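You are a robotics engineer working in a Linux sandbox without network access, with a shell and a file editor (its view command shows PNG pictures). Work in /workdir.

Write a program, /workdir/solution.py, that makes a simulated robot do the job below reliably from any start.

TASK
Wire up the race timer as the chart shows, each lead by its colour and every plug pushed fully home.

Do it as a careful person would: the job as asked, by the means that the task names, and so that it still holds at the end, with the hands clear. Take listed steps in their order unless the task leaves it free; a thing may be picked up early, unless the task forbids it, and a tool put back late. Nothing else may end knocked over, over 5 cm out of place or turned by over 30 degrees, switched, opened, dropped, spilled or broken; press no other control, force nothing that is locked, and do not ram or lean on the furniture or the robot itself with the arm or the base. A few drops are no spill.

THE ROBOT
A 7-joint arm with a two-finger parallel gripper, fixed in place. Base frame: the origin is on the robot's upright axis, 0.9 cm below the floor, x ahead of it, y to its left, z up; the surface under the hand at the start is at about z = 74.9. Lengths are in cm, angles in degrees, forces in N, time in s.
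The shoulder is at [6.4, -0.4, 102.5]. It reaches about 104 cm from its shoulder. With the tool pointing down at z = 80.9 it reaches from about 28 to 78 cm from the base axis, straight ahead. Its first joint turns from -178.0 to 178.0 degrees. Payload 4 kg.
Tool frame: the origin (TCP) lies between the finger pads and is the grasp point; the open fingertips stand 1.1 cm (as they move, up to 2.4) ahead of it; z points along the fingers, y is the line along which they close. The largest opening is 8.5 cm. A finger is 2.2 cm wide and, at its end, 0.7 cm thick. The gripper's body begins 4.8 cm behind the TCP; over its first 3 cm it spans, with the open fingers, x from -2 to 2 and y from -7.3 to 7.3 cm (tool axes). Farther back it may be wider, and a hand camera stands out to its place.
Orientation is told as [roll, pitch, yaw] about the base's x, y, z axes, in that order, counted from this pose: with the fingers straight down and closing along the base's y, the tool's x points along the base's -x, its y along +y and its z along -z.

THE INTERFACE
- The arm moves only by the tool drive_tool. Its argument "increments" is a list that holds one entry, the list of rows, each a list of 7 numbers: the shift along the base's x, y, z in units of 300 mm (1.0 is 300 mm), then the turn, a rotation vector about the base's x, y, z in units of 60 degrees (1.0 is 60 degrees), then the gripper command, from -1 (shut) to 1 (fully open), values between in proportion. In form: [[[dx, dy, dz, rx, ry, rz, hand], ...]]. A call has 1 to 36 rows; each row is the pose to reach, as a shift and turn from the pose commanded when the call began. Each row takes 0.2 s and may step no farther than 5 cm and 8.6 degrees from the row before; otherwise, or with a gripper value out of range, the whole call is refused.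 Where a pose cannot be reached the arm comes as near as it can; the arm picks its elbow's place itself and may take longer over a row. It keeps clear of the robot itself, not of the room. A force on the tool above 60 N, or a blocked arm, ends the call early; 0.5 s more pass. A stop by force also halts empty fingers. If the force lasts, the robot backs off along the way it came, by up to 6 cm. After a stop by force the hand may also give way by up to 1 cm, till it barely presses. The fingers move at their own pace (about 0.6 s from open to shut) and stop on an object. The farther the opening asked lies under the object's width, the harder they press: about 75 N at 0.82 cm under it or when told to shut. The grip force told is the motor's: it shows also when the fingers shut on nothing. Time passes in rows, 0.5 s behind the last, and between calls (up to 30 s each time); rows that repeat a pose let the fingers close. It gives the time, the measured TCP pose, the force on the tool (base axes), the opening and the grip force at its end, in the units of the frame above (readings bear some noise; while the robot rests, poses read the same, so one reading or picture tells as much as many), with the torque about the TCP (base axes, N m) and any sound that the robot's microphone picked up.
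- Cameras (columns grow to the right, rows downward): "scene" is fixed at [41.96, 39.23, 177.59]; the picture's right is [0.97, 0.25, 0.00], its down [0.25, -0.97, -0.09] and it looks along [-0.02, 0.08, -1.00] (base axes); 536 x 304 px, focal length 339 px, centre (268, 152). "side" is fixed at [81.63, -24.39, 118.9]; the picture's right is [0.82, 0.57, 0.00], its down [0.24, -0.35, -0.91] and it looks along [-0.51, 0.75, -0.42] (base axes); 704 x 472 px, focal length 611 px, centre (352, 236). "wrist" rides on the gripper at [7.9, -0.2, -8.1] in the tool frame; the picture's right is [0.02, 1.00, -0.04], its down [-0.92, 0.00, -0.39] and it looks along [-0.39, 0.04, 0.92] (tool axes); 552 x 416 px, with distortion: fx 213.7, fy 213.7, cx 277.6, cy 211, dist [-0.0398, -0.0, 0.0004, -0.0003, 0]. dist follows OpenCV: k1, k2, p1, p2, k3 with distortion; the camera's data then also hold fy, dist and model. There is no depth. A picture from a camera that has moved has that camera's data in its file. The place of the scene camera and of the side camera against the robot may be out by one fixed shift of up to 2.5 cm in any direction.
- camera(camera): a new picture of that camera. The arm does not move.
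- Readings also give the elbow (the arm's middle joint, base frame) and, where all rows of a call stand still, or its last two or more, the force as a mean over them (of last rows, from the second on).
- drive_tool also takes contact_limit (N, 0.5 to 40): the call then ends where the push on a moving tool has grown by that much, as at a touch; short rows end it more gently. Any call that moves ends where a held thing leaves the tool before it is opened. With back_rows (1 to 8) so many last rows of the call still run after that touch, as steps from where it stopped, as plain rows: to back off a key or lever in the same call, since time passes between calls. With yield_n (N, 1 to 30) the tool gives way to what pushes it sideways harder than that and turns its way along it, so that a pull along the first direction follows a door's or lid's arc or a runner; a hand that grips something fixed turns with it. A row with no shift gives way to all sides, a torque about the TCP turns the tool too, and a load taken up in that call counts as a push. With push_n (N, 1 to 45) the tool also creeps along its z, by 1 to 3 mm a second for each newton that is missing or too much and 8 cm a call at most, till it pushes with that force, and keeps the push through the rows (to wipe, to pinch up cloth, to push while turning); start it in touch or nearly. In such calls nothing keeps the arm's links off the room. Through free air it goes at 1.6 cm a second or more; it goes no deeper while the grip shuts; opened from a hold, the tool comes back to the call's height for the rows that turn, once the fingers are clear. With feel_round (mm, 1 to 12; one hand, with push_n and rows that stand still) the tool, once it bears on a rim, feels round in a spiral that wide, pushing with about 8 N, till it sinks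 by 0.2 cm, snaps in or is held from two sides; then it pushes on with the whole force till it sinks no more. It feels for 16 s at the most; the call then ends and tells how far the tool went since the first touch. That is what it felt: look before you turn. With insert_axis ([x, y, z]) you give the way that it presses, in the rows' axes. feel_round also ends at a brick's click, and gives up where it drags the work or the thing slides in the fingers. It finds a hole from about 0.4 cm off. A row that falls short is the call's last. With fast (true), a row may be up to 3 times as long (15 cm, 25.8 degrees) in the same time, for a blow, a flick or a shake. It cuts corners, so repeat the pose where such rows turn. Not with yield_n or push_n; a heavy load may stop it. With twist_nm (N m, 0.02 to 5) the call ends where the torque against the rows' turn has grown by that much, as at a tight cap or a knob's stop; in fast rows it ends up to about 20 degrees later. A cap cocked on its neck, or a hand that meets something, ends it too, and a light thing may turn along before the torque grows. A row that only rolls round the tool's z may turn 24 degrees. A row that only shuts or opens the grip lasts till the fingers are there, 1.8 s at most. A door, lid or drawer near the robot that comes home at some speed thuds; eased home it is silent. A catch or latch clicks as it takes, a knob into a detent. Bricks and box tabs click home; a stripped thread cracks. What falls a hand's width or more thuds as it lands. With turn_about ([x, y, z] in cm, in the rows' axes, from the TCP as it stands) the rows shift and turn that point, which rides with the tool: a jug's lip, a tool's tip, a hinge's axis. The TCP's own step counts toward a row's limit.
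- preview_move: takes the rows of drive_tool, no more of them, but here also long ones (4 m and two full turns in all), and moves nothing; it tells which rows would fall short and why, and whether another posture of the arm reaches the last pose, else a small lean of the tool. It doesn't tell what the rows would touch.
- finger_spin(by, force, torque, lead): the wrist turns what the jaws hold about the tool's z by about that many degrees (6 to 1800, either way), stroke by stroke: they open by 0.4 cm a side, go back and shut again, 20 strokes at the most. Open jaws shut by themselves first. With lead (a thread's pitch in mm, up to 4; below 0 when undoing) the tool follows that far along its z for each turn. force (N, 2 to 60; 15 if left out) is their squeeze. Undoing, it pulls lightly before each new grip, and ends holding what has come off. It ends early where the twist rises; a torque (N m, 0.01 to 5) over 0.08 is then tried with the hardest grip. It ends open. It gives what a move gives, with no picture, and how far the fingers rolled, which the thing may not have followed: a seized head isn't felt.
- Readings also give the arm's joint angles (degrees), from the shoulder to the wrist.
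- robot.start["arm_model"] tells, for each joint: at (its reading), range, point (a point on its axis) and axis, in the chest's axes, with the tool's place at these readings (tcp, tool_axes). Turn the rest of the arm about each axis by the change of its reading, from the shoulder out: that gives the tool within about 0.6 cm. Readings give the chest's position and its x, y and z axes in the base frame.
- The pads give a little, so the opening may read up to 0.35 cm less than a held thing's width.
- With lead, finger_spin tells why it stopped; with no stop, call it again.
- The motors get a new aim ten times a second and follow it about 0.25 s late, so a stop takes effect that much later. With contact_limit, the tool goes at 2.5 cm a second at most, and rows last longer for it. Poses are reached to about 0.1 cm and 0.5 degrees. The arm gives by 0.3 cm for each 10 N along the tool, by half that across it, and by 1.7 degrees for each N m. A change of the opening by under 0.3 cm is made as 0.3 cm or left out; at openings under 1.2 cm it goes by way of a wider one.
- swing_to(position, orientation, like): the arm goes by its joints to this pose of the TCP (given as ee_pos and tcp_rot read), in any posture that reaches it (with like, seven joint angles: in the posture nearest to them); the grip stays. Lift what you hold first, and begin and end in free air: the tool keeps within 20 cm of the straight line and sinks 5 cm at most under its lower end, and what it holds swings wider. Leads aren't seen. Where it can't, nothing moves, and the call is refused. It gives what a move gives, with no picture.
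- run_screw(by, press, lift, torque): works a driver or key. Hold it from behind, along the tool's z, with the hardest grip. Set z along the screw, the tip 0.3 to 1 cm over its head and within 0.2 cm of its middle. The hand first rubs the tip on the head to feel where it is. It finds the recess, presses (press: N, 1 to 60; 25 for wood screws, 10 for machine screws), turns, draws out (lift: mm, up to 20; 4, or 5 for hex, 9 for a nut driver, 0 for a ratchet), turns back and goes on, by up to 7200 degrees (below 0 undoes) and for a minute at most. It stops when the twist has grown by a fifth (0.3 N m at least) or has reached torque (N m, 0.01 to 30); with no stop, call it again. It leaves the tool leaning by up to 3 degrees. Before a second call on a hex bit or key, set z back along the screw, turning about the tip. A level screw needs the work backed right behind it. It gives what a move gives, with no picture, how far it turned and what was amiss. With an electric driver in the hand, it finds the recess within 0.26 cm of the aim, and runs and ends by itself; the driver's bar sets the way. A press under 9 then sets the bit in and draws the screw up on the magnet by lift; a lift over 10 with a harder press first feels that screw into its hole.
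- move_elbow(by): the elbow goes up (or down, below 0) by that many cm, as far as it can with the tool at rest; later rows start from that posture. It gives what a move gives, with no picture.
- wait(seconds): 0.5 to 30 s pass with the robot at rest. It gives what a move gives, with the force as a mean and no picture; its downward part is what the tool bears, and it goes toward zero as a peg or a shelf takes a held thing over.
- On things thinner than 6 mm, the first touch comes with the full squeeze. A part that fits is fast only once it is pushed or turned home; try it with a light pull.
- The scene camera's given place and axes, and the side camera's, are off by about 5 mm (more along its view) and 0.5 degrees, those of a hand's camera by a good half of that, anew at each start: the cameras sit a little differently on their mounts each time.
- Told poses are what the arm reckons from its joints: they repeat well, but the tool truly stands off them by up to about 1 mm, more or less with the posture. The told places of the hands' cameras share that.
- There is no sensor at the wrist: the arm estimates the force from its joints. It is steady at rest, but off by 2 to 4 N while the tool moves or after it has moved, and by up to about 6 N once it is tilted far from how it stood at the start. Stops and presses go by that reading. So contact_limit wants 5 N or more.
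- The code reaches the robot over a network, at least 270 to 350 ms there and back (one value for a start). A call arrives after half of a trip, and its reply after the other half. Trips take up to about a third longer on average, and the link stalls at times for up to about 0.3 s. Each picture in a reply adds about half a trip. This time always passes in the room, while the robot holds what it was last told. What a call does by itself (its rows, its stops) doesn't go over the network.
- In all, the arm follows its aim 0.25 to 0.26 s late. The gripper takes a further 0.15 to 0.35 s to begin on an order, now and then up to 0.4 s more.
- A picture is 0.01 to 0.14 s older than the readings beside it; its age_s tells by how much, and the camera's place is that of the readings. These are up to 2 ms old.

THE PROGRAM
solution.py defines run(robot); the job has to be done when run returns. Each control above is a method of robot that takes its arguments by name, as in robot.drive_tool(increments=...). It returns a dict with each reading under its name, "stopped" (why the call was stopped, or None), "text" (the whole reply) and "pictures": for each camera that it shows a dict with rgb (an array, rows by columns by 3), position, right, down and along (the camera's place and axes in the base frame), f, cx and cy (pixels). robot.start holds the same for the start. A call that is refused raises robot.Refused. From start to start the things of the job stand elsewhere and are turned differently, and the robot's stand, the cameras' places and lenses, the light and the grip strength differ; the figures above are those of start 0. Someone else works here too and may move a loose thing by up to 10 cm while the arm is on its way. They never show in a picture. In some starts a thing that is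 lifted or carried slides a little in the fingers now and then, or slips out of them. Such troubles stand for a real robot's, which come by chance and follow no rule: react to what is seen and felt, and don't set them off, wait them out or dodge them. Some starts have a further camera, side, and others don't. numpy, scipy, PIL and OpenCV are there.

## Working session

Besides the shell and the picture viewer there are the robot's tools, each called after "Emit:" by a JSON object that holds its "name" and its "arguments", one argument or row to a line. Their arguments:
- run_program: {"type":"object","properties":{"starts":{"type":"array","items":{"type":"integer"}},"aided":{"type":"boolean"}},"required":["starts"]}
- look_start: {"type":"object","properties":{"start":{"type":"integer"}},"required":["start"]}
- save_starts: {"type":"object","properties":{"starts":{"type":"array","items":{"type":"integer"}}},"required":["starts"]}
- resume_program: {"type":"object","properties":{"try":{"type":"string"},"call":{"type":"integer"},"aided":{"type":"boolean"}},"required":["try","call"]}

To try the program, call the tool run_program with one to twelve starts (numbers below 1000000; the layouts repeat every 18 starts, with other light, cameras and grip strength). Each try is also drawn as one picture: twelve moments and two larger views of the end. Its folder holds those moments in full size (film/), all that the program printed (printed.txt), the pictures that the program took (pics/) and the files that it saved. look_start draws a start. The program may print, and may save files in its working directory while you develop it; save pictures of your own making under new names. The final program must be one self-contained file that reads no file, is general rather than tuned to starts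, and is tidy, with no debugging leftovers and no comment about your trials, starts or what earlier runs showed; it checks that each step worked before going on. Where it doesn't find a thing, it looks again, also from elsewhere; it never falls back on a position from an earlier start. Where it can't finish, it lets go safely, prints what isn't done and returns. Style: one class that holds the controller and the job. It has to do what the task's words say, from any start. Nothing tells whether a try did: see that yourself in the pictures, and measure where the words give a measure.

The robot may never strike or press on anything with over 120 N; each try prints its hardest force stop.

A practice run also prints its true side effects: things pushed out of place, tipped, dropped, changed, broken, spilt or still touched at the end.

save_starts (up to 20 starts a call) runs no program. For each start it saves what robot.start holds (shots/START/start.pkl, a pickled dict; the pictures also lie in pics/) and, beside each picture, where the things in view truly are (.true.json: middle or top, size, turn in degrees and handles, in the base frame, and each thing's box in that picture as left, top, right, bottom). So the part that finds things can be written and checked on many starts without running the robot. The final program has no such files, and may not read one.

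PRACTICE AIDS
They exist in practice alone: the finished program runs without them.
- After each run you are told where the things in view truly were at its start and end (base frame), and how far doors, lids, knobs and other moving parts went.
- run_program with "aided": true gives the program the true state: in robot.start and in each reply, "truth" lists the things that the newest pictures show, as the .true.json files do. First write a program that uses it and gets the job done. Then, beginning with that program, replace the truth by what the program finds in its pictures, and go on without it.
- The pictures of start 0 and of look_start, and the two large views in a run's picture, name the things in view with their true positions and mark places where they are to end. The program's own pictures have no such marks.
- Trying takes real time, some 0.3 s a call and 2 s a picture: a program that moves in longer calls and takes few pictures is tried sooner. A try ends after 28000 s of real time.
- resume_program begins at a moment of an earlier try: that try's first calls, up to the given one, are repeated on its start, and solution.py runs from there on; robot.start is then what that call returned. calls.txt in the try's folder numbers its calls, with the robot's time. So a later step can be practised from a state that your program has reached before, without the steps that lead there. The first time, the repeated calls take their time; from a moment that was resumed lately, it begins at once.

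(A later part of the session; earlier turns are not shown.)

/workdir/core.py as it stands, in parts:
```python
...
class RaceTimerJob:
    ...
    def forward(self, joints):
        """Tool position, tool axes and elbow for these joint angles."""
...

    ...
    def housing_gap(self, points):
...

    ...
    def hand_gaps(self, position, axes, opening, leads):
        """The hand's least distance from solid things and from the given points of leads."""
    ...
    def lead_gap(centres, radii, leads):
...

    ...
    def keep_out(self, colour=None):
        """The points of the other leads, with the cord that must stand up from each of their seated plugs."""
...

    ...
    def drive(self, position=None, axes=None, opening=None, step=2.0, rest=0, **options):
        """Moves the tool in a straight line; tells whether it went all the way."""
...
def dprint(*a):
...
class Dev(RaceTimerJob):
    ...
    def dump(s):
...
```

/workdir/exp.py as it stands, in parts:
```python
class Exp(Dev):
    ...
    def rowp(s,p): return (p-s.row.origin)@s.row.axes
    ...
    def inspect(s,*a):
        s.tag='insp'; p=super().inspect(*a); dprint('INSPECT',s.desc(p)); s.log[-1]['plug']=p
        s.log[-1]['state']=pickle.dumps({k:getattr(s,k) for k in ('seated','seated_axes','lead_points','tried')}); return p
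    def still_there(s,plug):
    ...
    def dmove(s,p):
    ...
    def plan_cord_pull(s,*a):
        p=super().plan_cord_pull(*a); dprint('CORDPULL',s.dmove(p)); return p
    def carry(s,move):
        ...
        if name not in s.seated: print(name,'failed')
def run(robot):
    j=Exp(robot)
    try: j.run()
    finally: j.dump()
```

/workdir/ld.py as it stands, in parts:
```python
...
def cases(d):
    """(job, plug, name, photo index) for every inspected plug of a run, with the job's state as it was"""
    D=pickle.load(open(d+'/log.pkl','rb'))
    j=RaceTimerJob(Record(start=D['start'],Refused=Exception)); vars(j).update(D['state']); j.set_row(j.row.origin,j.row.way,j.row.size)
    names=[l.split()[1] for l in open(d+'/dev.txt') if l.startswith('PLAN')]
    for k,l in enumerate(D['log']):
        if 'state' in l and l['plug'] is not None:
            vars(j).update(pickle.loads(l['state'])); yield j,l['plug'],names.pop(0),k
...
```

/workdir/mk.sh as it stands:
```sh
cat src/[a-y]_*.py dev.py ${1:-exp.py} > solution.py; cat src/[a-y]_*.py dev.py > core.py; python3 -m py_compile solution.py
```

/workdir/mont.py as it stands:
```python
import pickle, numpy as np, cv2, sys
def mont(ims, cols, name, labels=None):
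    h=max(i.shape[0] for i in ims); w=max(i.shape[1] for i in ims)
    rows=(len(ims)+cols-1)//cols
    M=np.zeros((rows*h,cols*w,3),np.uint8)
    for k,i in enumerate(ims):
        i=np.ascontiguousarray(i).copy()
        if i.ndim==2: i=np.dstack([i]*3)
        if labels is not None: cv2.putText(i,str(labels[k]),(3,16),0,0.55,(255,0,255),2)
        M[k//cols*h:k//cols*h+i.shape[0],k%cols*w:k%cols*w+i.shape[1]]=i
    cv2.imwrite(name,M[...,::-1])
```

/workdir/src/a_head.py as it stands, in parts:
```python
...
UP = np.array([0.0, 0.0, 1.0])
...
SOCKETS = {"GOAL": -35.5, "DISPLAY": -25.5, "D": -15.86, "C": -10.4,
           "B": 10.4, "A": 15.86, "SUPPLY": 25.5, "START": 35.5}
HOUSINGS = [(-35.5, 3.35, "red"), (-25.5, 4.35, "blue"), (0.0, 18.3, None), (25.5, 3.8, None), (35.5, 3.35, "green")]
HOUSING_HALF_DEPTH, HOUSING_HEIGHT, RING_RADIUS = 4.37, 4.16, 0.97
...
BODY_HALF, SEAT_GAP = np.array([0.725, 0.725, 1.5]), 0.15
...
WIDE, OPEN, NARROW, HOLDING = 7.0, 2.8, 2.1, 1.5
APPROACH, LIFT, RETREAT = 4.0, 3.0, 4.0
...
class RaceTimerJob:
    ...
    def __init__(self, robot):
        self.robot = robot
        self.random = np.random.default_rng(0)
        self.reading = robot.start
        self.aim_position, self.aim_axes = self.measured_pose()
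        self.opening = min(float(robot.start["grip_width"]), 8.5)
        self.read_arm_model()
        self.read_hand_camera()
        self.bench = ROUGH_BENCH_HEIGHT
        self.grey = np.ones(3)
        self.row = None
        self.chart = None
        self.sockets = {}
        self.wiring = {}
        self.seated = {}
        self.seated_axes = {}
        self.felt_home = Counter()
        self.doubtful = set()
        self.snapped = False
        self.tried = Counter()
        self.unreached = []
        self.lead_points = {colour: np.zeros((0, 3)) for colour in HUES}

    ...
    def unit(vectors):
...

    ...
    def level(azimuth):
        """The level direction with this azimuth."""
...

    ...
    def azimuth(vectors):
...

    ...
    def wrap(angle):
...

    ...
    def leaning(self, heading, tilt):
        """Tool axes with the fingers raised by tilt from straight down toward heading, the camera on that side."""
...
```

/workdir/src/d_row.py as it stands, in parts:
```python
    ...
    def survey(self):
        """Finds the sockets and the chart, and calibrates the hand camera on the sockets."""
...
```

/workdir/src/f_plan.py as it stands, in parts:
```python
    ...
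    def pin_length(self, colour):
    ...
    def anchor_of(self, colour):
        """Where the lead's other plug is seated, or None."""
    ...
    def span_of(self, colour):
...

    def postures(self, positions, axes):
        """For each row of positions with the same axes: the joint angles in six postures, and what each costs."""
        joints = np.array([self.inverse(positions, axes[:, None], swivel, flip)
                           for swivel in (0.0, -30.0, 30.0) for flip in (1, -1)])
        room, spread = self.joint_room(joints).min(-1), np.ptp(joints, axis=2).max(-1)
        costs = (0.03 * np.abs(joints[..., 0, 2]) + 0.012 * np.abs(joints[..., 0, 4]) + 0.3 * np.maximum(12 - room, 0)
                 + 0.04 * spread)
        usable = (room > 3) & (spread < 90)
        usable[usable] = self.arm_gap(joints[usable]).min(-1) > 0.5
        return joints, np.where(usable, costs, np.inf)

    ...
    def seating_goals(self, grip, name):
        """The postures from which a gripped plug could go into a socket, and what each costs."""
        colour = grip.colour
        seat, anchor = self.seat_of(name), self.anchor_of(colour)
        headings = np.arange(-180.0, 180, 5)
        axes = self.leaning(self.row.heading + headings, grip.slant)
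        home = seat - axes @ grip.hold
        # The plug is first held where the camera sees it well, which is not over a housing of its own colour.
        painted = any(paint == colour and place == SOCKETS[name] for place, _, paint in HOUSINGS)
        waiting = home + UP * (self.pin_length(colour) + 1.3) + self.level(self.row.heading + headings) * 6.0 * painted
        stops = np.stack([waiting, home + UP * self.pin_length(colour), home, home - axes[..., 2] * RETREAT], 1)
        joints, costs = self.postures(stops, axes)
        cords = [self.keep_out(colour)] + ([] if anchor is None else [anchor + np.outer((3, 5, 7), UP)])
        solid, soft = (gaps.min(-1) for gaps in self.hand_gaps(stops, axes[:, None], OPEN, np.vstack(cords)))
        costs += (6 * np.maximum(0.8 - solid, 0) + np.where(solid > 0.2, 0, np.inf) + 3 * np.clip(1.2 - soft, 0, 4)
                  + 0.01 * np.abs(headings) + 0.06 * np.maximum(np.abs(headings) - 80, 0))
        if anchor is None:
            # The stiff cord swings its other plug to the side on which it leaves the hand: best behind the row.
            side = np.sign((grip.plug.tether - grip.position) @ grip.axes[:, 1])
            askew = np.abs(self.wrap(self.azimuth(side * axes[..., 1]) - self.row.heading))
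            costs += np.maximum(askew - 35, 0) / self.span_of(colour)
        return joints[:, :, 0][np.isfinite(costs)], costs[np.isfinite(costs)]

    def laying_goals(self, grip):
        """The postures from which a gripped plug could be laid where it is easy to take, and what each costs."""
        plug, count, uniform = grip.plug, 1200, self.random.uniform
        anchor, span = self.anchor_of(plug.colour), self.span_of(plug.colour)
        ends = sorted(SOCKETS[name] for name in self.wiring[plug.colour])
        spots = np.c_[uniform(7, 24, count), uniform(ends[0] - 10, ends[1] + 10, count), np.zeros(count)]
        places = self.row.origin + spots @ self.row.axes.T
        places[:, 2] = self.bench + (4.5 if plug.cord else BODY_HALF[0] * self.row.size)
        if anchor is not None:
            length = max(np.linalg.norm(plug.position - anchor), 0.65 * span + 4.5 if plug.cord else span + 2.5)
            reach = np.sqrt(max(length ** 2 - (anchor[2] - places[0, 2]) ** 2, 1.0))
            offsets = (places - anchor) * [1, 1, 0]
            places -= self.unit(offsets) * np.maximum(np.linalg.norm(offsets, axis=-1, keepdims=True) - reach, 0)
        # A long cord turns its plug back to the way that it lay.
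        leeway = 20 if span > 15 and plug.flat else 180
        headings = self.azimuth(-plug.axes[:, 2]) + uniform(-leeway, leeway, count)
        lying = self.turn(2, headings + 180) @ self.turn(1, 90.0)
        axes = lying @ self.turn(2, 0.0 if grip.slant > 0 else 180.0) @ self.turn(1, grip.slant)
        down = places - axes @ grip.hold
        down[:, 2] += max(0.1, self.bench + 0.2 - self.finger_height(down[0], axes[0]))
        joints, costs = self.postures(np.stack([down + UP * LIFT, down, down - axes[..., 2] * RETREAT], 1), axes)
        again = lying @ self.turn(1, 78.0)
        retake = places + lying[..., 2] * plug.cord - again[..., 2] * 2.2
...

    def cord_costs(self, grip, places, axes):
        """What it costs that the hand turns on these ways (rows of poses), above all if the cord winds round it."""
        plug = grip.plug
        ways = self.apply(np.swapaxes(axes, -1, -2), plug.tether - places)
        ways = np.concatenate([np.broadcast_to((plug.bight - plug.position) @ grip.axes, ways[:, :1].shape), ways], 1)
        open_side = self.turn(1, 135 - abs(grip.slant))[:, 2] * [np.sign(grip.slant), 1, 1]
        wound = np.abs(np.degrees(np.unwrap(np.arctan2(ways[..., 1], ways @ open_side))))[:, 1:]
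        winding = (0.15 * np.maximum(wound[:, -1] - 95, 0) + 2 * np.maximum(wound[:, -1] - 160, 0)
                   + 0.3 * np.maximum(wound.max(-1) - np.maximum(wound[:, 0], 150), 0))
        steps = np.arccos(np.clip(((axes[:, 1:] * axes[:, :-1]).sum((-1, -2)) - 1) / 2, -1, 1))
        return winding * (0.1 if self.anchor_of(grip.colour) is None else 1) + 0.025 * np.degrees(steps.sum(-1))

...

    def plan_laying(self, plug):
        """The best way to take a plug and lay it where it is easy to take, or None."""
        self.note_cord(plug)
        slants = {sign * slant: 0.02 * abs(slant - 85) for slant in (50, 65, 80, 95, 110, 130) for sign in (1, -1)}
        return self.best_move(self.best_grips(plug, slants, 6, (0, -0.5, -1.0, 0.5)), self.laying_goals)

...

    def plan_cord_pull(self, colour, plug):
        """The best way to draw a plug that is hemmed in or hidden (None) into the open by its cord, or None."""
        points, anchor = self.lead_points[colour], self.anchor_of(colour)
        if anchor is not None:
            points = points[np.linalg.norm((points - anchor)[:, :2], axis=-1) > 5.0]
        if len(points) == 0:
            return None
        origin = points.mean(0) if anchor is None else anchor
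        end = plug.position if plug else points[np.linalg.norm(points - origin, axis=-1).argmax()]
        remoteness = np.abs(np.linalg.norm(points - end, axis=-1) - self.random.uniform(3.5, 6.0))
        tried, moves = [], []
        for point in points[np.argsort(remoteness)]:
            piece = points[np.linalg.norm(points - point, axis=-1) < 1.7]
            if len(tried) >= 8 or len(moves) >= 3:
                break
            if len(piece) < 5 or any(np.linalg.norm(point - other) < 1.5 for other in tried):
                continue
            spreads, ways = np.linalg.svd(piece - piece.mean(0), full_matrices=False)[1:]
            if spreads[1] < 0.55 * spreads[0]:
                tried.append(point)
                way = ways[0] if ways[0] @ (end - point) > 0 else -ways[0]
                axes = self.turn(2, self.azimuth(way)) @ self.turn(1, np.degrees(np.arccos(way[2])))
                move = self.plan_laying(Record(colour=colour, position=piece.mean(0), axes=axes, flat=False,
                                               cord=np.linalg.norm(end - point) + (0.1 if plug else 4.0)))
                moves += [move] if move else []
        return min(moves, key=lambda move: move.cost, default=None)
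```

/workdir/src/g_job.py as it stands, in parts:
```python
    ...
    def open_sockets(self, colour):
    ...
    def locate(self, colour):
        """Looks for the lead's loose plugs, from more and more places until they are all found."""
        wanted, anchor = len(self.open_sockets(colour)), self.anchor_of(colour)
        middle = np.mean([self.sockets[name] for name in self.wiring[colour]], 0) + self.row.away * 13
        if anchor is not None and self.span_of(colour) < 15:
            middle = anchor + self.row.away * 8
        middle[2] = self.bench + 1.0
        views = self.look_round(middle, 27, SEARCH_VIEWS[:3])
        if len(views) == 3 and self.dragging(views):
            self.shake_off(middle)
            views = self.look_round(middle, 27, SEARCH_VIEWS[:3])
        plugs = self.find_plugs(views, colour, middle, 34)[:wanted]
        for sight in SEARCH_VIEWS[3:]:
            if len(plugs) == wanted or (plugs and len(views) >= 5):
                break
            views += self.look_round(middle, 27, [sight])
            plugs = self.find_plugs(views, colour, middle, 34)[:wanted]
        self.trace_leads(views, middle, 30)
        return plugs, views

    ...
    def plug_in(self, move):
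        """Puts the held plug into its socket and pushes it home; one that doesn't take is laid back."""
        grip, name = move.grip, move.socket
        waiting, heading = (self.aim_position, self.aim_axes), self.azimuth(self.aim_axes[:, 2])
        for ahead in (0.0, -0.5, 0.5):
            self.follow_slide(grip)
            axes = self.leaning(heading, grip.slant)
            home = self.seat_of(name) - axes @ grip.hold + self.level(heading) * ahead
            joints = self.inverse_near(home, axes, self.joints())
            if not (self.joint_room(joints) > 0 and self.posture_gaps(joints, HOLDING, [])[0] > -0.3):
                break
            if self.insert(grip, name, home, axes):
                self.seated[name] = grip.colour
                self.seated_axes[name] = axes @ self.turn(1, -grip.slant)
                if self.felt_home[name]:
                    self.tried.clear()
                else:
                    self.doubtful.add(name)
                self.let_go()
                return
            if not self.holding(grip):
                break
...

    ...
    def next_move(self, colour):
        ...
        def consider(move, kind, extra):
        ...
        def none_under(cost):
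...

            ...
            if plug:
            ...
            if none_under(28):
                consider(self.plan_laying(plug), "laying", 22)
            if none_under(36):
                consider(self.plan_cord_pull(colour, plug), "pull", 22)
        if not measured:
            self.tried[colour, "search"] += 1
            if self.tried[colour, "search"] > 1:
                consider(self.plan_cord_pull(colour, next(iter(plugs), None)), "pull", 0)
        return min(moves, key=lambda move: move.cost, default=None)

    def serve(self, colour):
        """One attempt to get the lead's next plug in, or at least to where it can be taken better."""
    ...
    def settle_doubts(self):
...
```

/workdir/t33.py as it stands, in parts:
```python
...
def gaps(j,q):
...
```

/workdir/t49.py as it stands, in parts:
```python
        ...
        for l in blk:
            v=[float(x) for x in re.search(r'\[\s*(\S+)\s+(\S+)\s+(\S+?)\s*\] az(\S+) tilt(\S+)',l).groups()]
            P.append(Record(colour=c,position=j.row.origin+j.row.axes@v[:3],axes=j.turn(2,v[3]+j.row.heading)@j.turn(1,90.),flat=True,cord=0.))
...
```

```bash
cd /workdir && mkdir -p old/src7 && cp src/* old/src7/ && python3 - <<'E'
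import re
def sub(f,a,b):
    s=open(f).read(); assert s.count(a)==1,(f,a,s.count(a)); open(f,'w').write(s.replace(a,b))
f='src/f_plan.py'
sub(f,'''        painted = any(paint == colour and place == SOCKETS[name] for place, _, paint in HOUSINGS)
''','''        painted = self.over_own_colour(seat, colour)
''')
sub(f,'''            # The stiff cord swings its other plug to the side on which it leaves the hand: best behind the row.
            side = np.sign((grip.plug.tether - grip.position) @ grip.axes[:, 1])
            askew = np.abs(self.wrap(self.azimuth(side * axes[..., 1]) - self.row.heading))
            costs += np.maximum(askew - 35, 0) / self.span_of(colour)
''','''            costs += self.curl_costs(grip, axes)
''')
sub(f,'''    def postures(self, positions, axes):
''','''    def is_short(self, colour):
        return self.span_of(colour) < 15

    def over_own_colour(self, points, colour):
        local = (points - self.row.origin) @ self.row.axes
        return np.any([(np.abs(local - middle) < half)[..., :2].all(-1) & (paint == colour)
                       for middle, half, paint in self.row.boxes], 0)

    def curl_of(self, grip, axes):
        """The azimuth to which a stiff cord swings its other plug when the hand has these axes."""
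        return self.azimuth(np.sign((grip.plug.tether - grip.position) @ grip.axes[:, 1]) * axes[..., 1])

    def curl_costs(self, grip, axes):
        """The other plug should come to rest behind the row; on a short cord it is hemmed in anywhere else."""
        askew = np.abs(self.wrap(self.curl_of(grip, axes) - self.row.heading))
        return np.maximum(askew - 35, 0) / self.span_of(grip.colour) + self.is_short(grip.colour) * (askew / 25) ** 2

    def postures(self, positions, axes):
''')
sub(f,"leeway = 20 if span > 15 and plug.flat else 180","leeway = 20 if plug.flat and not self.is_short(plug.colour) else 180")
sub(f,'''    def cord_costs(self, grip, places, axes):
''','''    def standing_goals(self, grip):
        """The postures from which a plug that hangs on its gripped cord could be stood on its tip, and their costs.

        The cord then arches nearly as it would by itself, so the plug stays: on the open bench or on a housing.
        """
        cord, colour = grip.plug, grip.colour
        swings, twists = np.array(list(product(np.arange(-120.0, 121, 5), np.arange(-45.0, 46, 15)))).T
        outward = self.curls[colour] + swings
        spots = self.anchor_of(colour) + self.level(outward) * (self.span_of(colour) + 1.5)
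        spots[:, 2] = self.bench + HOUSING_HEIGHT / 2
        room = self.housing_gap(spots)
        spots[:, 2] = np.where(room < 0, self.row.origin[2], self.bench) - 0.7
        chord = self.unit(cord.tip - cord.position)
        normal = self.unit(np.cross(chord, cord.tether - cord.position))
        turns = self.leaning(outward + twists + 180, -15) @ np.array([np.cross(normal, chord), normal, chord])
        axes, down = turns @ grip.axes, spots + turns @ (grip.position - cord.tip)
        stops = np.stack([down + UP * LIFT, down, down - axes[..., 2] * RETREAT], 1)
        joints, costs = self.postures(stops, axes)
        others = self.keep_out(colour)
        solid, soft = (gaps.min(-1) for gaps in self.hand_gaps(stops, axes[:, None], OPEN, others))
        in_sight = ((spots - self.row.origin) @ self.row.away > -1.5) & ~self.over_own_colour(spots, colour)
        costs += (np.where((solid > 0.1) & in_sight, 0, np.inf) + 4 * np.clip(1.5 - soft, 0, 3)
                  + 4 * np.clip(2.0 - self.lead_gap(spots[:, None] + UP * 4.0, 0.8, others), 0, 3)
                  + np.where(room < 0, 8 * np.maximum(room + 2.0, 0), 3 * np.maximum(6.5 - room, 0))
                  + 0.12 * np.abs(swings) + 0.06 * np.abs(twists))
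        return joints[:, :, 0][np.isfinite(costs)], costs[np.isfinite(costs)]

    def cord_costs(self, grip, places, axes):
''')
sub(f,'''    def plan_laying(self, plug):
        """The best way to take a plug and lay it where it is easy to take, or None."""
''','''    def plan_laying(self, plug, goals_of):
        """The best way to take a plug and put it down where it is easy to take, or None."""
''')
sub(f,"(0, -0.5, -1.0, 0.5)), self.laying_goals)","(0, -0.5, -1.0, 0.5)), goals_of)")
sub(f,"def plan_cord_pull(self, colour, plug):","def plan_cord_pull(self, colour, plug, goals_of):")
sub(f,'''        remoteness = ''','''        tip = end + plug.axes[:, 2] * (BODY_HALF[2] + self.pin_length(colour)) if plug else end
        remoteness = ''')
sub(f,'''                move = self.plan_laying(Record(colour=colour, position=piece.mean(0), axes=axes, flat=False,
                                               cord=np.linalg.norm(end - point) + (0.1 if plug else 4.0)))
''','''                move = self.plan_laying(Record(colour=colour, position=piece.mean(0), axes=axes, flat=False, tip=tip,
                                               cord=np.linalg.norm(end - point) + (0.1 if plug else 4.0)), goals_of)
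''')
f='src/g_job.py'
sub(f,"if anchor is not None and self.span_of(colour) < 15:","if anchor is not None and self.is_short(colour):")
sub(f,'''consider(self.plan_laying(plug), "laying", 22)
            if none_under(36):
                consider(self.plan_cord_pull(colour, plug), "pull", 22)
''','''consider(self.plan_laying(plug, self.laying_goals), "laying", 22)
            if none_under(32) and len(names) == 1 and self.is_short(colour):
                consider(self.plan_cord_pull(colour, plug, self.standing_goals), "standing", 16)
            if none_under(36):
                consider(self.plan_cord_pull(colour, plug, self.laying_goals), "pull", 22)
''')
sub(f,'''next(iter(plugs), None)), "pull", 0)''','''next(iter(plugs), None), self.laying_goals), "pull", 0)''')
sub(f,'''                if self.felt_home[name]:
                    self.tried.clear()
''','''                self.curls[name] = self.curl_of(grip, axes)
                if self.felt_home[name]:
                    self.tried.clear()
''')
sub('src/f_plan.py',"outward = self.curls[colour] + swings","outward = next(self.curls[name] for name in self.wiring[colour] if name in self.seated) + swings")
sub('src/a_head.py','''        self.seated_axes = {}
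''','''        self.seated_axes = {}
        self.curls = {}
''')
s=open('exp.py').read()
s=s.replace("('seated','seated_axes','lead_points','tried')","('seated','seated_axes','lead_points','tried','curls')").replace("dprint('CORDPULL',s.dmove(p))","dprint('CORDPULL',a[2].__name__,s.dmove(p))")
open('exp.py','w').write(s)
open('x12.py','w').write(s.split('def run(robot)')[0]+'''class Bad(Exp):
    def curl_costs(s,grip,axes):
        askew=np.abs(s.wrap(s.curl_of(grip,axes)-s.row.heading)); return 0.15*np.abs(askew-85)
    def run(s):
        s.drive(opening=OPEN); s.survey()
        for colour in sorted(s.wiring,key=s.span_of)[:2]:
            for _ in range(7):
                if s.open_sockets(colour): s.serve(colour); s.settle_doubts()
def run(robot):
    j=Bad(robot)
    try: j.run()
    finally: j.dump()
''')
E
./mk.sh x12.py; awk 'length>120' src/*.py; grep -n "boxes" src/d_row.py; cat > t50.py <<'E'
from ld import *
for d in sys.argv[1:]:
    for j,p,name,k in cases(d):
        c=p.colour
        if not j.is_short(c) or j.anchor_of(c) is None or rowp(j,p.position)[0]>7: continue
        a=j.anchor_of(c); j.curls={n:j.azimuth(j.sockets[name]-a) for n in j.wiring[c]}
        def f(m):
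            if not m: return 'None'
            pos,ax,_=j.forward(m.route[-1]); return '%.0f/%.0f s%d cord %.1f'%(m.grip.cost,m.cost,m.grip.slant,m.grip.plug.cord)+' from %s to %s turn %.0f'%(rowp(j,m.grip.plug.position).round(),rowp(j,pos+ax@m.grip.hold).round(),np.degrees(Rotation.from_matrix(ax@m.grip.axes.T).magnitude()))
        t=time.time(); A=f(j.plan_cord_pull(c,p,j.standing_goals)); j.curls={n:j.row.heading for n in j.curls}
        print(d[5:],name,rowp(j,p.position).round(),'| top',A,'| bench',f(j.plan_cord_pull(c,p,j.standing_goals)),'%.0fs'%(time.time()-t))
E
python3 t50.py runs/030_start94 runs/037_start2023 runs/030_start1013 runs/030_start86 runs/030_start92
```

```text
53:        boxes = [(np.array([0.0, place, -HOUSING_HEIGHT * size]),
56:        self.row = Record(origin=middle, axes=np.array([away, way, UP]).T, size=size, boxes=boxes,
030_start94 SUPPLY [ 5. 21. -2.] | top 1/12 s-50 cord 6.7 from [ 5. 23.  4.] to [ 0. 25. 11.] turn 54 | bench 1/8 s-50 cord 6.4 from [ 5. 24.  4.] to [10. 14.  7.] turn 50 9s
030_start94 SUPPLY [ 6. 17. -3.] | top 3/18 s50 cord 7.8 from [ 3. 22.  3.] to [-1. 25. 12.] turn 67 | bench 1/10 s-50 cord 8.4 from [ 3. 22.  4.] to [ 9. 15.  8.] turn 81 10s
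030_start94 SUPPLY [ 6. 14. -3.] | top 3/19 s-50 cord 8.6 from [ 4. 21.  2.] to [ 0. 24. 13.] turn 79 | bench 3/12 s-50 cord 8.6 from [ 4. 21.  2.] to [ 9. 15.  9.] turn 88 12s
030_start94 SUPPLY [ 6. 17. -3.] | top 1/16 s-50 cord 8.7 from [ 3. 21.  4.] to [-1. 24. 12.] turn 61 | bench 2/11 s-65 cord 9.3 from [ 3. 21.  5.] to [ 9. 15.  9.] turn 74 16s
030_start94 D [  6. -24.  -2.] | top 1/14 s50 cord 7.1 from [  7. -22.   4.] to [ -0. -16.  12.] turn 75 | bench 1/5 s65 cord 5.5 from [  7. -22.   3.] to [ 10. -26.   6.] turn 56 9s
030_start94 D [  6. -27.  -2.] | top 3/16 s50 cord 7.5 from [  7. -21.   3.] to [ -0. -17.  12.] turn 82 | bench 4/8 s65 cord 5.6 from [  7. -22.   1.] to [  9. -26.   6.] turn 71 9s
037_start2023 D [  5. -19.  -2.] | top 1/14 s-65 cord 7.0 from [  3. -17.   5.] to [ -1. -16.  12.] turn 43 | bench 3/10 s50 cord 5.3 from [  3. -17.   3.] to [ 10. -27.   6.] turn 55 6s
030_start1013 A [ 6. 25. -2.] | top 1/13 s50 cord 4.2 from [ 7. 25.  2.] to [ 1. 16.  8.] turn 46 | bench 1/3 s80 cord 4.2 from [ 7. 25.  2.] to [ 9. 26.  4.] turn 31 8s
030_start1013 A [ 7. 24. -2.] | top 3/16 s65 cord 4.1 from [ 8. 26.  2.] to [-0. 16.  9.] turn 87 | bench 1/5 s-80 cord 6.5 from [ 8. 26.  4.] to [ 9. 26.  7.] turn 37 7s
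030_start86 A [ 6. 15. -2.] | top 1/11 s-80 cord 6.3 from [ 5. 16.  5.] to [ 0. 17. 11.] turn 28 | bench 1/7 s-65 cord 6.3 from [ 5. 16.  5.] to [ 9. 26.  7.] turn 66 7s
030_start86 A [ 7. 14. -2.] | top 1/11 s65 cord 3.8 from [ 8. 16. -1.] to [ 0. 16.  8.] turn 81 | bench 1/6 s65 cord 4.4 from [ 8. 17.  0.] to [ 9. 26.  5.] turn 60 7s
030_start92 SUPPLY [ 5. 20. -2.] | top 1/12 s-65 cord 6.7 from [ 6. 21.  4.] to [ 0. 25. 11.] turn 60 | bench 1/7 s-50 cord 6.5 from [ 6. 22.  4.] to [10. 14.  6.] turn 54 13s
030_start92 SUPPLY [ 6. 23. -3.] | top 1/17 s65 cord 3.7 from [ 9. 22. -3.] to [-1. 26.  8.] turn 98 | bench 1/23 s65 cord 2.8 from [ 8. 22. -3.] to [ 2. 26.  7.] turn 106 9s
```

```bash
cd /workdir && cat > t51.py <<'E'
from ld import *
from scipy.sparse.csgraph import dijkstra
from scipy.spatial.distance import cdist
import re
for d in sys.argv[1:]:
    seen=set(); out=[]
    for j,p,name,k in cases(d):
        c=p.colour
        if not j.is_short(c) or j.anchor_of(c) is not None or c in seen: continue
        seen.add(c)
        blk=[b for b in open(d+'/dev.txt').read().split('LOCATE ')[1:] if b.startswith(c)][0].split('\n')[1:3]
        E=[j.row.origin+j.row.axes@[float(x) for x in re.search(r'\[\s*(\S+)\s+(\S+)\s+(\S+?)\s*\]',l).groups()] for l in blk]
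        P=j.lead_points[c]; P=P[P[:,2]<j.bench+1.0]; P=np.vstack([E,P])[:,:2]
        M=cdist(P,P); M[M>1.0]=0
        D=dijkstra(M,indices=[0,1]); ok=np.isfinite(D).all(0)
        if not ok[0]: out.append(c+' broken'); continue
        s=(D[0]-D[1])[ok]/2; Q=P[ok]; L=D[0,1]
        C=[E[0][:2]]+[Q[np.abs(s-t)<0.7].mean(0) for t in np.linspace(-L/2+2.4,L/2-2.4,9)]+[E[1][:2]]
        out.append('%s span %.1f length %.1f (inner %.1f)'%(c,j.span_of(c),np.linalg.norm(np.diff(C,axis=0),axis=1).sum(),L))
    print(d[5:],out)
E
python3 t51.py runs/030_*
```

```text
030_start1013 ['yellow span 9.5 length 22.8 (inner 23.3)', 'blue broken']
030_start4 ['blue span 10.1 length 22.8 (inner 23.2)', 'yellow span 10.1 length 22.6 (inner 23.1)']
030_start59 ['blue broken', 'yellow span 9.5 length 23.0 (inner 23.2)']
030_start6 ['blue span 9.5 length 23.1 (inner 23.7)', 'yellow span 9.5 length 23.0 (inner 23.3)']
030_start71 ['yellow span 9.9 length 23.0 (inner 23.7)', 'blue span 9.9 length 23.1 (inner 23.2)']
030_start86 ['yellow span 9.5 length 23.1 (inner 23.5)', 'blue span 9.5 length 23.3 (inner 23.8)']
030_start88 ['blue broken', 'yellow span 10.4 length 23.1 (inner 23.3)']
030_start90 ['yellow span 9.6 length 23.1 (inner 23.7)', 'blue span 9.6 length 23.0 (inner 23.1)']
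030_start91 ['yellow span 10.0 length 23.1 (inner 23.6)', 'blue span 10.0 length 23.0 (inner 23.5)']
030_start92 ['yellow span 10.5 length 22.6 (inner 22.9)', 'blue span 10.5 length 22.8 (inner 23.2)']
030_start93 ['yellow span 9.8 length 23.0 (inner 23.5)', 'blue span 9.8 length 22.9 (inner 23.3)']
030_start94 ['yellow span 10.1 length 22.9 (inner 23.6)', 'blue span 10.1 length 22.9 (inner 23.5)']
```

```bash
cd /workdir && python3 - <<'E'
def sub(f,a,b):
    s=open(f).read(); assert s.count(a)==1,(f,a,s.count(a)); open(f,'w').write(s.replace(a,b))
f='src/f_plan.py'
s=open(f).read()
a=s.index('    def standing_goals'); b=s.index('    def cord_costs')
s=s[:a]+'''    def standing_goals(self, grip):
        """The postures from which a plug that hangs on its gripped cord could be stood on its tip, and their costs.

        The cord then arches nearly as it would by itself, so the plug stays: on the open bench or on a housing.
        """
        cord, colour = grip.plug, grip.colour
        swings, twists, nearer = np.array(list(product(range(-120, 121, 8), range(-40, 41, 20), (0.0, 2.0)))).T
        outward = next(self.curls[name] for name in self.wiring[colour] if name in self.seated) + swings
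        spots = self.anchor_of(colour) + self.level(outward) * (self.span_of(colour) + 1.5 - nearer[:, None])
        spots[:, 2] = self.bench + HOUSING_HEIGHT / 2
        room = self.housing_gap(spots)
        spots[:, 2] = np.where(room < 0, self.row.origin[2], self.bench) - 0.7
        chord = self.unit(cord.tip - cord.position)
        normal = self.unit(np.cross(chord, cord.tether - cord.position))
        turns = self.leaning(outward + twists + 180, -15) @ np.array([np.cross(normal, chord), normal, chord])
        axes, down = turns @ grip.axes, spots + turns @ (grip.position - cord.tip)
        stops = np.stack([down + UP * LIFT, down, down - axes[..., 2] * RETREAT], 1)
        joints, costs = self.postures(stops, axes)
        others = self.keep_out(colour)
        solid, soft = (gaps.min(-1) for gaps in self.hand_gaps(stops, axes[:, None], OPEN, others))
        slack = np.linalg.norm(stops[:, 0] + axes @ grip.hold - cord.tether, axis=-1) < cord.reach
        in_sight = ((spots - self.row.origin) @ self.row.away > -1.5) & ~self.over_own_colour(spots, colour)
        costs += (np.where((solid > 0.1) & slack & in_sight, 0, np.inf) + 4 * np.clip(1.5 - soft, 0, 3)
                  + 4 * np.clip(2.0 - self.lead_gap(spots[:, None] + UP * 4.0, 0.8, others), 0, 3)
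                  + np.where(room < 0, 8 * np.maximum(room + 2.0, 0), 3 * np.maximum(6.5 - room, 0))
                  + 0.18 * np.abs(swings) + 0.06 * np.abs(twists) + 2 * nearer)
        return joints[:, :, 0][np.isfinite(costs)], costs[np.isfinite(costs)]

'''+s[b:]
open(f,'w').write(s)
sub(f,'''                move = self.plan_laying(Record(colour=colour, position=piece.mean(0), axes=axes, flat=False, tip=tip,
                                               cord=np.linalg.norm(end - point) + (0.1 if plug else 4.0)), goals_of)
''','''                rest = np.linalg.norm(end - point)
                cord = Record(colour=colour, position=piece.mean(0), axes=axes, flat=False, tip=tip,
                              cord=rest + (0.1 if plug else 4.0), reach=self.span_of(colour) + 9.5 - 1.3 * rest)
                move = self.plan_laying(cord, goals_of)
''')
sub(f,'''            length = max(np.linalg.norm(plug.position - anchor), 0.65 * span + 4.5 if plug.cord else span + 2.5)
''','''            length = min(0.65 * span + 4.5, plug.reach) if plug.cord else span + 2.5
            length = max(length, np.linalg.norm(plug.position - anchor))
''')
E
./mk.sh x12.py; awk 'length>120' src/*.py; python3 t50.py runs/030_start94 runs/037_start2023 runs/030_start1013 runs/030_start86 runs/030_start92
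```

```text
030_start94 SUPPLY [ 5. 21. -2.] | top 1/12 s-50 cord 6.7 from [ 5. 23.  4.] to [ 0. 25. 11.] turn 54 | bench 1/9 s-50 cord 6.4 from [ 5. 24.  4.] to [ 9. 15.  7.] turn 55 9s
030_start94 SUPPLY [ 6. 17. -3.] | top 3/22 s50 cord 7.8 from [ 3. 22.  3.] to [ 0. 22. 12.] turn 71 | bench 3/11 s50 cord 7.8 from [ 3. 22.  3.] to [ 9. 15.  8.] turn 86 11s
030_start94 SUPPLY [ 6. 14. -3.] | top 13/35 s50 cord 5.9 from [ 5. 20. -2.] to [ 0. 25. 10.] turn 99 | bench 3/20 s-65 cord 9.3 from [ 3. 20.  4.] to [ 7. 15.  9.] turn 81 10s
030_start94 SUPPLY [ 6. 17. -3.] | top 1/30 s-50 cord 9.3 from [ 3. 21.  5.] to [ 6. 18.  9.] turn 59 | bench 4/12 s50 cord 7.4 from [ 4. 22.  1.] to [ 9. 15.  7.] turn 93 13s
030_start94 D [  6. -24.  -2.] | top 2/12 s50 cord 5.9 from [  7. -22.   3.] to [  0. -16.  10.] turn 77 | bench 2/5 s-50 cord 4.9 from [  7. -22.   2.] to [ 10. -26.   6.] turn 57 8s
030_start94 D [  6. -27.  -2.] | top 3/21 s50 cord 7.5 from [  7. -21.   3.] to [  0. -19.  12.] turn 82 | bench 1/8 s65 cord 6.6 from [  7. -22.   2.] to [  9. -26.   7.] turn 64 8s
037_start2023 D [  5. -19.  -2.] | top 5/15 s-50 cord 5.4 from [  3. -17.   3.] to [ -0. -15.  10.] turn 43 | bench 3/11 s50 cord 5.3 from [  3. -17.   3.] to [ 11. -27.   6.] turn 48 6s
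030_start1013 A [ 6. 25. -2.] | top 1/14 s50 cord 4.2 from [ 7. 25.  2.] to [ 0. 16.  8.] turn 51 | bench 1/3 s80 cord 4.2 from [ 7. 25.  2.] to [ 9. 26.  4.] turn 31 8s
030_start1013 A [ 7. 24. -2.] | top 3/17 s-65 cord 4.1 from [ 8. 26.  2.] to [-0. 16.  9.] turn 100 | bench 1/7 s-50 cord 7.4 from [ 8. 27.  5.] to [ 8. 26.  7.] turn 35 7s
030_start86 A [ 6. 15. -2.] | top 1/11 s-80 cord 6.3 from [ 5. 16.  5.] to [ 0. 17. 11.] turn 28 | bench 1/7 s-65 cord 6.3 from [ 5. 16.  5.] to [ 9. 26.  7.] turn 66 7s
030_start86 A [ 7. 14. -2.] | top 1/11 s-65 cord 3.8 from [ 8. 16. -1.] to [ 0. 16.  8.] turn 81 | bench 1/6 s65 cord 4.5 from [ 8. 17.  0.] to [ 9. 25.  5.] turn 60 8s
030_start92 SUPPLY [ 5. 20. -2.] | top 1/12 s-65 cord 6.7 from [ 6. 21.  4.] to [ 0. 25. 11.] turn 60 | bench 1/7 s-65 cord 6.7 from [ 6. 21.  4.] to [10. 15.  7.] turn 59 10s
030_start92 SUPPLY [ 6. 23. -3.] | top 1/15 s65 cord 2.8 from [ 8. 22. -3.] to [-0. 26.  7.] turn 109 | bench 1/30 s65 cord 3.3 from [ 9. 22. -3.] to [ 1. 26.  7.] turn 100 9s
```

Emit:
{"name": "run_program", "arguments": {
  "starts": [3018,3012,734902,94,58,61,2017,1013],
  "aided": true
}}

```text
start 3018: the program ran to its end; ended at 488 s after 218 calls; force stops 0; side effects: timer yellow lead is still touched; picture: runs/040_start3018/film.png
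truly, at the start (base frame, cm): yellow timer lead middle [33.5, 52.9, 75.3]; yellow plug middle [27.5, 59.8, 75.7], turned -102.0 degrees; yellow plug middle [28.5, 45.4, 75.7], turned -73.0 degrees; green timer lead middle [30.2, 62.2, 75.2]; green plug middle [14.3, 63.3, 75.7], turned -25.0 degrees; green plug middle [39.8, 44.7, 75.7], turned -8.0 degrees; red timer lead middle [61.7, 22.5, 75.2]; red plug middle [62.5, 8.4, 75.7], turned -83.0 degrees; red plug middle [45.7, 25.7, 75.7], turned -41.0 degrees; blue timer lead middle [53.1, 20.5, 75.3]; blue plug middle [53.9, 12.6, 75.7], turned -36.0 degrees; blue plug middle [45.5, 17.9, 75.7], turned -31.0 degrees
truly, at the end (base frame, cm): yellow timer lead middle [18.3, 40.7, 85.2]; yellow plug middle [17.3, 46.4, 80.5], turned -57.0 degrees; yellow plug middle [22.7, 38.1, 80.6], turned 19.0 degrees; green timer lead middle [30.2, 62.2, 75.2]; green plug middle [14.3, 63.3, 75.7], turned -25.0 degrees; green plug middle [39.8, 44.7, 75.7], turned -8.0 degrees; red timer lead middle [61.7, 22.5, 75.2]; red plug middle [62.5, 8.4, 75.7], turned -83.0 degrees; red plug middle [45.7, 25.7, 75.7], turned -41.0 degrees; blue timer lead middle [42.9, 8.3, 86.7]; blue plug middle [45.3, 3.8, 80.3], turned -42.0 degrees; blue plug middle [39.8, 12.1, 80.3], turned -43.0 degrees; wiring chart middle [63.3, 44.6, 88.2], turned -59.0 degrees
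robot wall 506 cpu 43

start 3012: the program ran to its end; ended at 425 s after 209 calls; force stops 0; side effects: the hand isn't clear of timer yellow lead b; picture: runs/040_start3012/film.png
truly, at the start (base frame, cm): yellow timer lead middle [30.4, 70.2, 75.1]; yellow plug middle [22.3, 67.9, 75.5], turned -51.0 degrees; yellow plug middle [30.6, 62.6, 75.5], turned -36.0 degrees; green timer lead middle [30.4, 73.2, 75.0]; green plug middle [17.8, 68.2, 75.5], turned 11.0 degrees; green plug middle [41.6, 61.9, 75.5], turned -42.0 degrees; red timer lead middle [65.8, 47.5, 75.0]; red plug middle [76.1, 29.8, 75.5], turned -6.0 degrees; red plug middle [49.1, 48.8, 75.5], turned -31.0 degrees; blue timer lead middle [65.7, 40.5, 75.1]; blue plug middle [62.4, 34.1, 75.5], turned -71.0 degrees; blue plug middle [56.9, 42.2, 75.5], turned -82.0 degrees
truly, at the end (base frame, cm): yellow timer lead middle [17.5, 55.4, 86.6]; yellow plug middle [13.5, 57.8, 80.5], turned -3.0 degrees; yellow plug middle [21.1, 51.9, 80.5], turned -47.0 degrees; green timer lead middle [30.4, 73.2, 75.0]; green plug middle [17.8, 68.2, 75.5], turned 11.0 degrees; green plug middle [41.6, 61.9, 75.5], turned -42.0 degrees; red timer lead middle [65.8, 47.5, 75.0]; red plug middle [76.1, 29.8, 75.5], turned -6.0 degrees; red plug middle [49.1, 48.8, 75.5], turned -31.0 degrees; blue timer lead middle [50.0, 29.8, 86.7]; blue plug middle [53.9, 26.6, 80.2], turned -38.0 degrees; blue plug middle [46.3, 32.4, 80.3], turned 64.0 degrees; wiring chart middle [63.6, 66.5, 88.3], turned -35.0 degrees
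robot wall 415 cpu 34

start 734902: the program ran to its end; ended at 713 s after 316 calls; force stops 0; side effects: none; picture: runs/040_start734902/film.png
truly, at the start (base frame, cm): yellow timer lead middle [29.4, 71.7, 73.9]; yellow plug middle [21.5, 66.4, 74.3], turned -27.0 degrees; yellow plug middle [36.0, 66.3, 74.3], turned 6.0 degrees; green timer lead middle [33.2, 71.0, 74.2]; green plug middle [17.4, 68.5, 74.3], turned -22.0 degrees; green plug middle [41.0, 57.5, 74.5], turned -16.0 degrees; red timer lead middle [66.2, 30.1, 74.0]; red plug middle [66.9, 12.5, 74.3], turned -52.0 degrees; red plug middle [50.4, 38.0, 74.3], turned -79.0 degrees; blue timer lead middle [64.5, 31.1, 74.2]; blue plug middle [60.1, 22.9, 74.3], turned -43.0 degrees; blue plug middle [58.3, 32.0, 74.3], turned -56.0 degrees
truly, at the end (base frame, cm): yellow timer lead middle [19.9, 53.1, 84.9]; yellow plug middle [16.7, 56.9, 79.0], turned -91.0 degrees; yellow plug middle [23.2, 48.8, 79.0], turned -61.0 degrees; green timer lead middle [33.2, 71.0, 74.2]; green plug middle [17.4, 68.5, 74.3], turned -22.0 degrees; green plug middle [41.0, 57.5, 74.5], turned -16.0 degrees; red timer lead middle [62.5, 27.4, 74.0]; red plug middle [67.1, 12.2, 74.3], turned -51.0 degrees; red plug middle [43.1, 34.7, 74.3], turned -97.0 degrees; blue timer lead middle [46.3, 22.0, 84.8]; blue plug middle [48.7, 17.1, 78.8], turned -31.0 degrees; blue plug middle [42.1, 25.2, 78.8], turned -132.0 degrees; wiring chart middle [55.0, 68.0, 87.2], turned -44.0 degrees
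D failed
robot wall 723 cpu 97

start 94: the program ran to its end; ended at 516 s after 234 calls; force stops 0; side effects: none; picture: runs/040_start94/film.png
truly, at the start (base frame, cm): yellow timer lead middle [36.0, 71.7, 74.5]; yellow plug middle [29.8, 72.2, 74.9], turned -29.0 degrees; yellow plug middle [33.4, 64.3, 74.9], turned -67.0 degrees; green timer lead middle [32.6, 77.1, 74.4]; green plug middle [19.1, 77.4, 74.9], turned -7.0 degrees; green plug middle [40.8, 58.8, 74.9], turned -4.0 degrees; red timer lead middle [59.5, 42.0, 74.4]; red plug middle [62.9, 25.1, 74.9], turned -41.0 degrees; red plug middle [43.4, 42.9, 74.9], turned -35.0 degrees; blue timer lead middle [58.1, 39.6, 74.5]; blue plug middle [57.4, 32.1, 74.9], turned -36.0 degrees; blue plug middle [51.0, 36.5, 74.9], turned -34.0 degrees
truly, at the end (base frame, cm): yellow timer lead middle [19.2, 57.7, 85.6]; yellow plug middle [15.3, 61.2, 79.6], turned -55.0 degrees; yellow plug middle [21.9, 53.5, 79.7], turned -66.0 degrees; green timer lead middle [32.6, 77.1, 74.4]; green plug middle [19.1, 77.4, 74.9], turned -7.0 degrees; green plug middle [40.8, 58.8, 74.9], turned -4.0 degrees; red timer lead middle [59.5, 42.0, 74.4]; red plug middle [62.9, 25.1, 74.9], turned -41.0 degrees; red plug middle [43.4, 42.9, 74.9], turned -35.0 degrees; blue timer lead middle [46.0, 26.7, 85.6]; blue plug middle [48.7, 22.7, 79.4], turned -159.0 degrees; blue plug middle [42.1, 30.3, 79.4], turned -14.0 degrees
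robot wall 490 cpu 53

start 58: the program ran to its end; ended at 681 s after 286 calls; force stops 0; side effects: none; picture: runs/040_start58/film.png
truly, at the start (base frame, cm): yellow timer lead middle [35.9, 71.7, 74.5]; yellow plug middle [29.5, 72.2, 74.9], turned -31.0 degrees; yellow plug middle [33.3, 64.3, 74.9], turned -67.0 degrees; green timer lead middle [32.6, 77.1, 74.4]; green plug middle [19.2, 77.4, 74.9], turned -6.0 degrees; green plug middle [40.8, 58.8, 74.9], turned -4.0 degrees; red timer lead middle [59.4, 42.0, 74.4]; red plug middle [62.9, 25.1, 74.9], turned -41.0 degrees; red plug middle [43.5, 43.0, 74.9], turned -34.0 degrees; blue timer lead middle [58.1, 39.5, 74.5]; blue plug middle [57.4, 32.1, 74.9], turned -36.0 degrees; blue plug middle [51.0, 36.4, 74.9], turned -34.0 degrees
truly, at the end (base frame, cm): yellow timer lead middle [19.2, 57.7, 85.6]; yellow plug middle [15.3, 61.2, 79.6], turned -53.0 degrees; yellow plug middle [21.9, 53.5, 79.7], turned -64.0 degrees; green timer lead middle [32.6, 77.1, 74.4]; green plug middle [19.2, 77.4, 74.9], turned -6.0 degrees; green plug middle [40.8, 58.8, 74.9], turned -4.0 degrees; red timer lead middle [59.4, 42.0, 74.4]; red plug middle [62.9, 25.1, 74.9], turned -41.0 degrees; red plug middle [43.5, 43.0, 74.9], turned -34.0 degrees; blue timer lead middle [45.8, 26.8, 85.7]; blue plug middle [48.7, 22.7, 79.4], turned -29.0 degrees; blue plug middle [42.1, 30.3, 79.4], turned 0.0 degrees
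robot wall 608 cpu 85

start 61: the program ran to its end; ended at 832 s after 366 calls; force stops 1, the hardest at 60 N; side effects: none; picture: runs/040_start61/film.png
truly, at the start (base frame, cm): yellow timer lead middle [56.3, 52.5, 73.7]; yellow plug middle [49.4, 51.0, 74.1], turned -23.0 degrees; yellow plug middle [57.6, 43.8, 74.1], turned -27.0 degrees; green timer lead middle [60.1, 54.6, 73.6]; green plug middle [44.1, 59.6, 74.1], turned -67.0 degrees; green plug middle [60.2, 38.7, 74.1], turned -44.0 degrees; red timer lead middle [78.5, 18.3, 73.6]; red plug middle [83.7, 3.0, 74.1], turned -63.0 degrees; red plug middle [63.7, 20.8, 74.1], turned -11.0 degrees; blue timer lead middle [76.4, 15.1, 73.7]; blue plug middle [70.0, 9.8, 74.1], turned -74.0 degrees; blue plug middle [70.4, 17.1, 74.1], turned -70.0 degrees
truly, at the end (base frame, cm): yellow timer lead middle [36.8, 44.0, 80.6]; yellow plug middle [36.1, 48.3, 78.7], turned -138.0 degrees; yellow plug middle [42.0, 39.5, 78.7], turned -64.0 degrees; green timer lead middle [60.1, 54.6, 73.6]; green plug middle [44.1, 59.6, 74.1], turned -67.0 degrees; green plug middle [60.2, 38.7, 74.1], turned -44.0 degrees; red timer lead middle [78.6, 18.5, 73.6]; red plug middle [83.7, 3.0, 74.1], turned -63.0 degrees; red plug middle [62.9, 21.9, 74.1], turned -23.0 degrees; blue timer lead middle [62.7, 10.6, 84.2]; blue plug middle [64.5, 5.9, 78.5], turned -62.0 degrees; blue plug middle [58.5, 14.7, 78.5], turned -48.0 degrees
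CONFIRM SUPPLY False False
robot wall 853 cpu 86

start 2017: the program ran to its end; ended at 526 s after 228 calls; force stops 0; side effects: none; picture: runs/040_start2017/film.png
truly, at the start (base frame, cm): yellow timer lead middle [24.0, 62.0, 74.3]; yellow plug middle [16.8, 58.2, 74.7], turned -17.0 degrees; yellow plug middle [27.1, 54.8, 74.7], turned -25.0 degrees; green timer lead middle [28.0, 65.4, 74.3]; green plug middle [13.6, 70.7, 74.7], turned -53.0 degrees; green plug middle [34.6, 49.8, 74.7], turned -46.0 degrees; red timer lead middle [61.5, 41.2, 74.3]; red plug middle [62.1, 23.5, 74.7], turned -46.0 degrees; red plug middle [45.4, 46.2, 74.7], turned -51.0 degrees; blue timer lead middle [62.5, 39.3, 74.3]; blue plug middle [57.9, 32.7, 74.7], turned -83.0 degrees; blue plug middle [55.5, 43.6, 74.7], turned -75.0 degrees
truly, at the end (base frame, cm): yellow timer lead middle [14.2, 50.6, 85.6]; yellow plug middle [10.2, 53.4, 79.5], turned 12.0 degrees; yellow plug middle [18.1, 47.0, 79.5], turned 18.0 degrees; green timer lead middle [28.0, 65.4, 74.3]; green plug middle [13.6, 70.7, 74.7], turned -53.0 degrees; green plug middle [34.6, 49.8, 74.7], turned -46.0 degrees; red timer lead middle [61.5, 41.2, 74.3]; red plug middle [62.1, 23.5, 74.7], turned -46.0 degrees; red plug middle [45.4, 46.2, 74.7], turned -51.0 degrees; blue timer lead middle [45.7, 24.2, 85.5]; blue plug middle [50.0, 21.4, 79.3], turned -34.0 degrees; blue plug middle [42.1, 27.7, 79.3], turned -99.0 degrees; wiring chart middle [46.0, 72.4, 88.2], turned -39.0 degrees
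robot wall 517 cpu 60

start 1013: the program ran to its end; ended at 504 s after 226 calls; force stops 0; side effects: none; picture: runs/040_start1013/film.png
truly, at the start (base frame, cm): yellow timer lead middle [40.6, 43.9, 74.4]; yellow plug middle [36.1, 48.6, 74.8], turned -114.0 degrees; yellow plug middle [33.8, 45.3, 74.8], turned -134.0 degrees; green timer lead middle [49.6, 54.4, 74.3]; green plug middle [35.0, 59.2, 74.8], turned -41.0 degrees; green plug middle [52.2, 36.7, 74.8], turned -8.0 degrees; red timer lead middle [65.4, 16.8, 74.4]; red plug middle [61.3, 0.5, 74.8], turned -72.0 degrees; red plug middle [52.8, 23.6, 74.8], turned -61.0 degrees; blue timer lead middle [61.6, 19.3, 74.4]; blue plug middle [62.5, 13.8, 74.8], turned -56.0 degrees; blue plug middle [52.3, 16.7, 74.8], turned -42.0 degrees
truly, at the end (base frame, cm): yellow timer lead middle [23.9, 40.8, 86.0]; yellow plug middle [21.4, 44.9, 79.7], turned -61.0 degrees; yellow plug middle [26.8, 36.9, 79.8], turned 19.0 degrees; green timer lead middle [49.6, 54.4, 74.3]; green plug middle [35.0, 59.2, 74.8], turned -41.0 degrees; green plug middle [52.2, 36.7, 74.8], turned -8.0 degrees; red timer lead middle [49.5, 11.0, 78.6]; red plug middle [61.0, -0.8, 74.9], turned 35.0 degrees; red plug middle [43.0, 25.7, 74.8], turned -153.0 degrees; blue timer lead middle [46.9, 6.1, 85.8]; blue plug middle [50.1, 2.7, 79.5], turned -46.0 degrees; blue plug middle [44.8, 10.5, 79.5], turned -154.0 degrees
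robot wall 530 cpu 54
```

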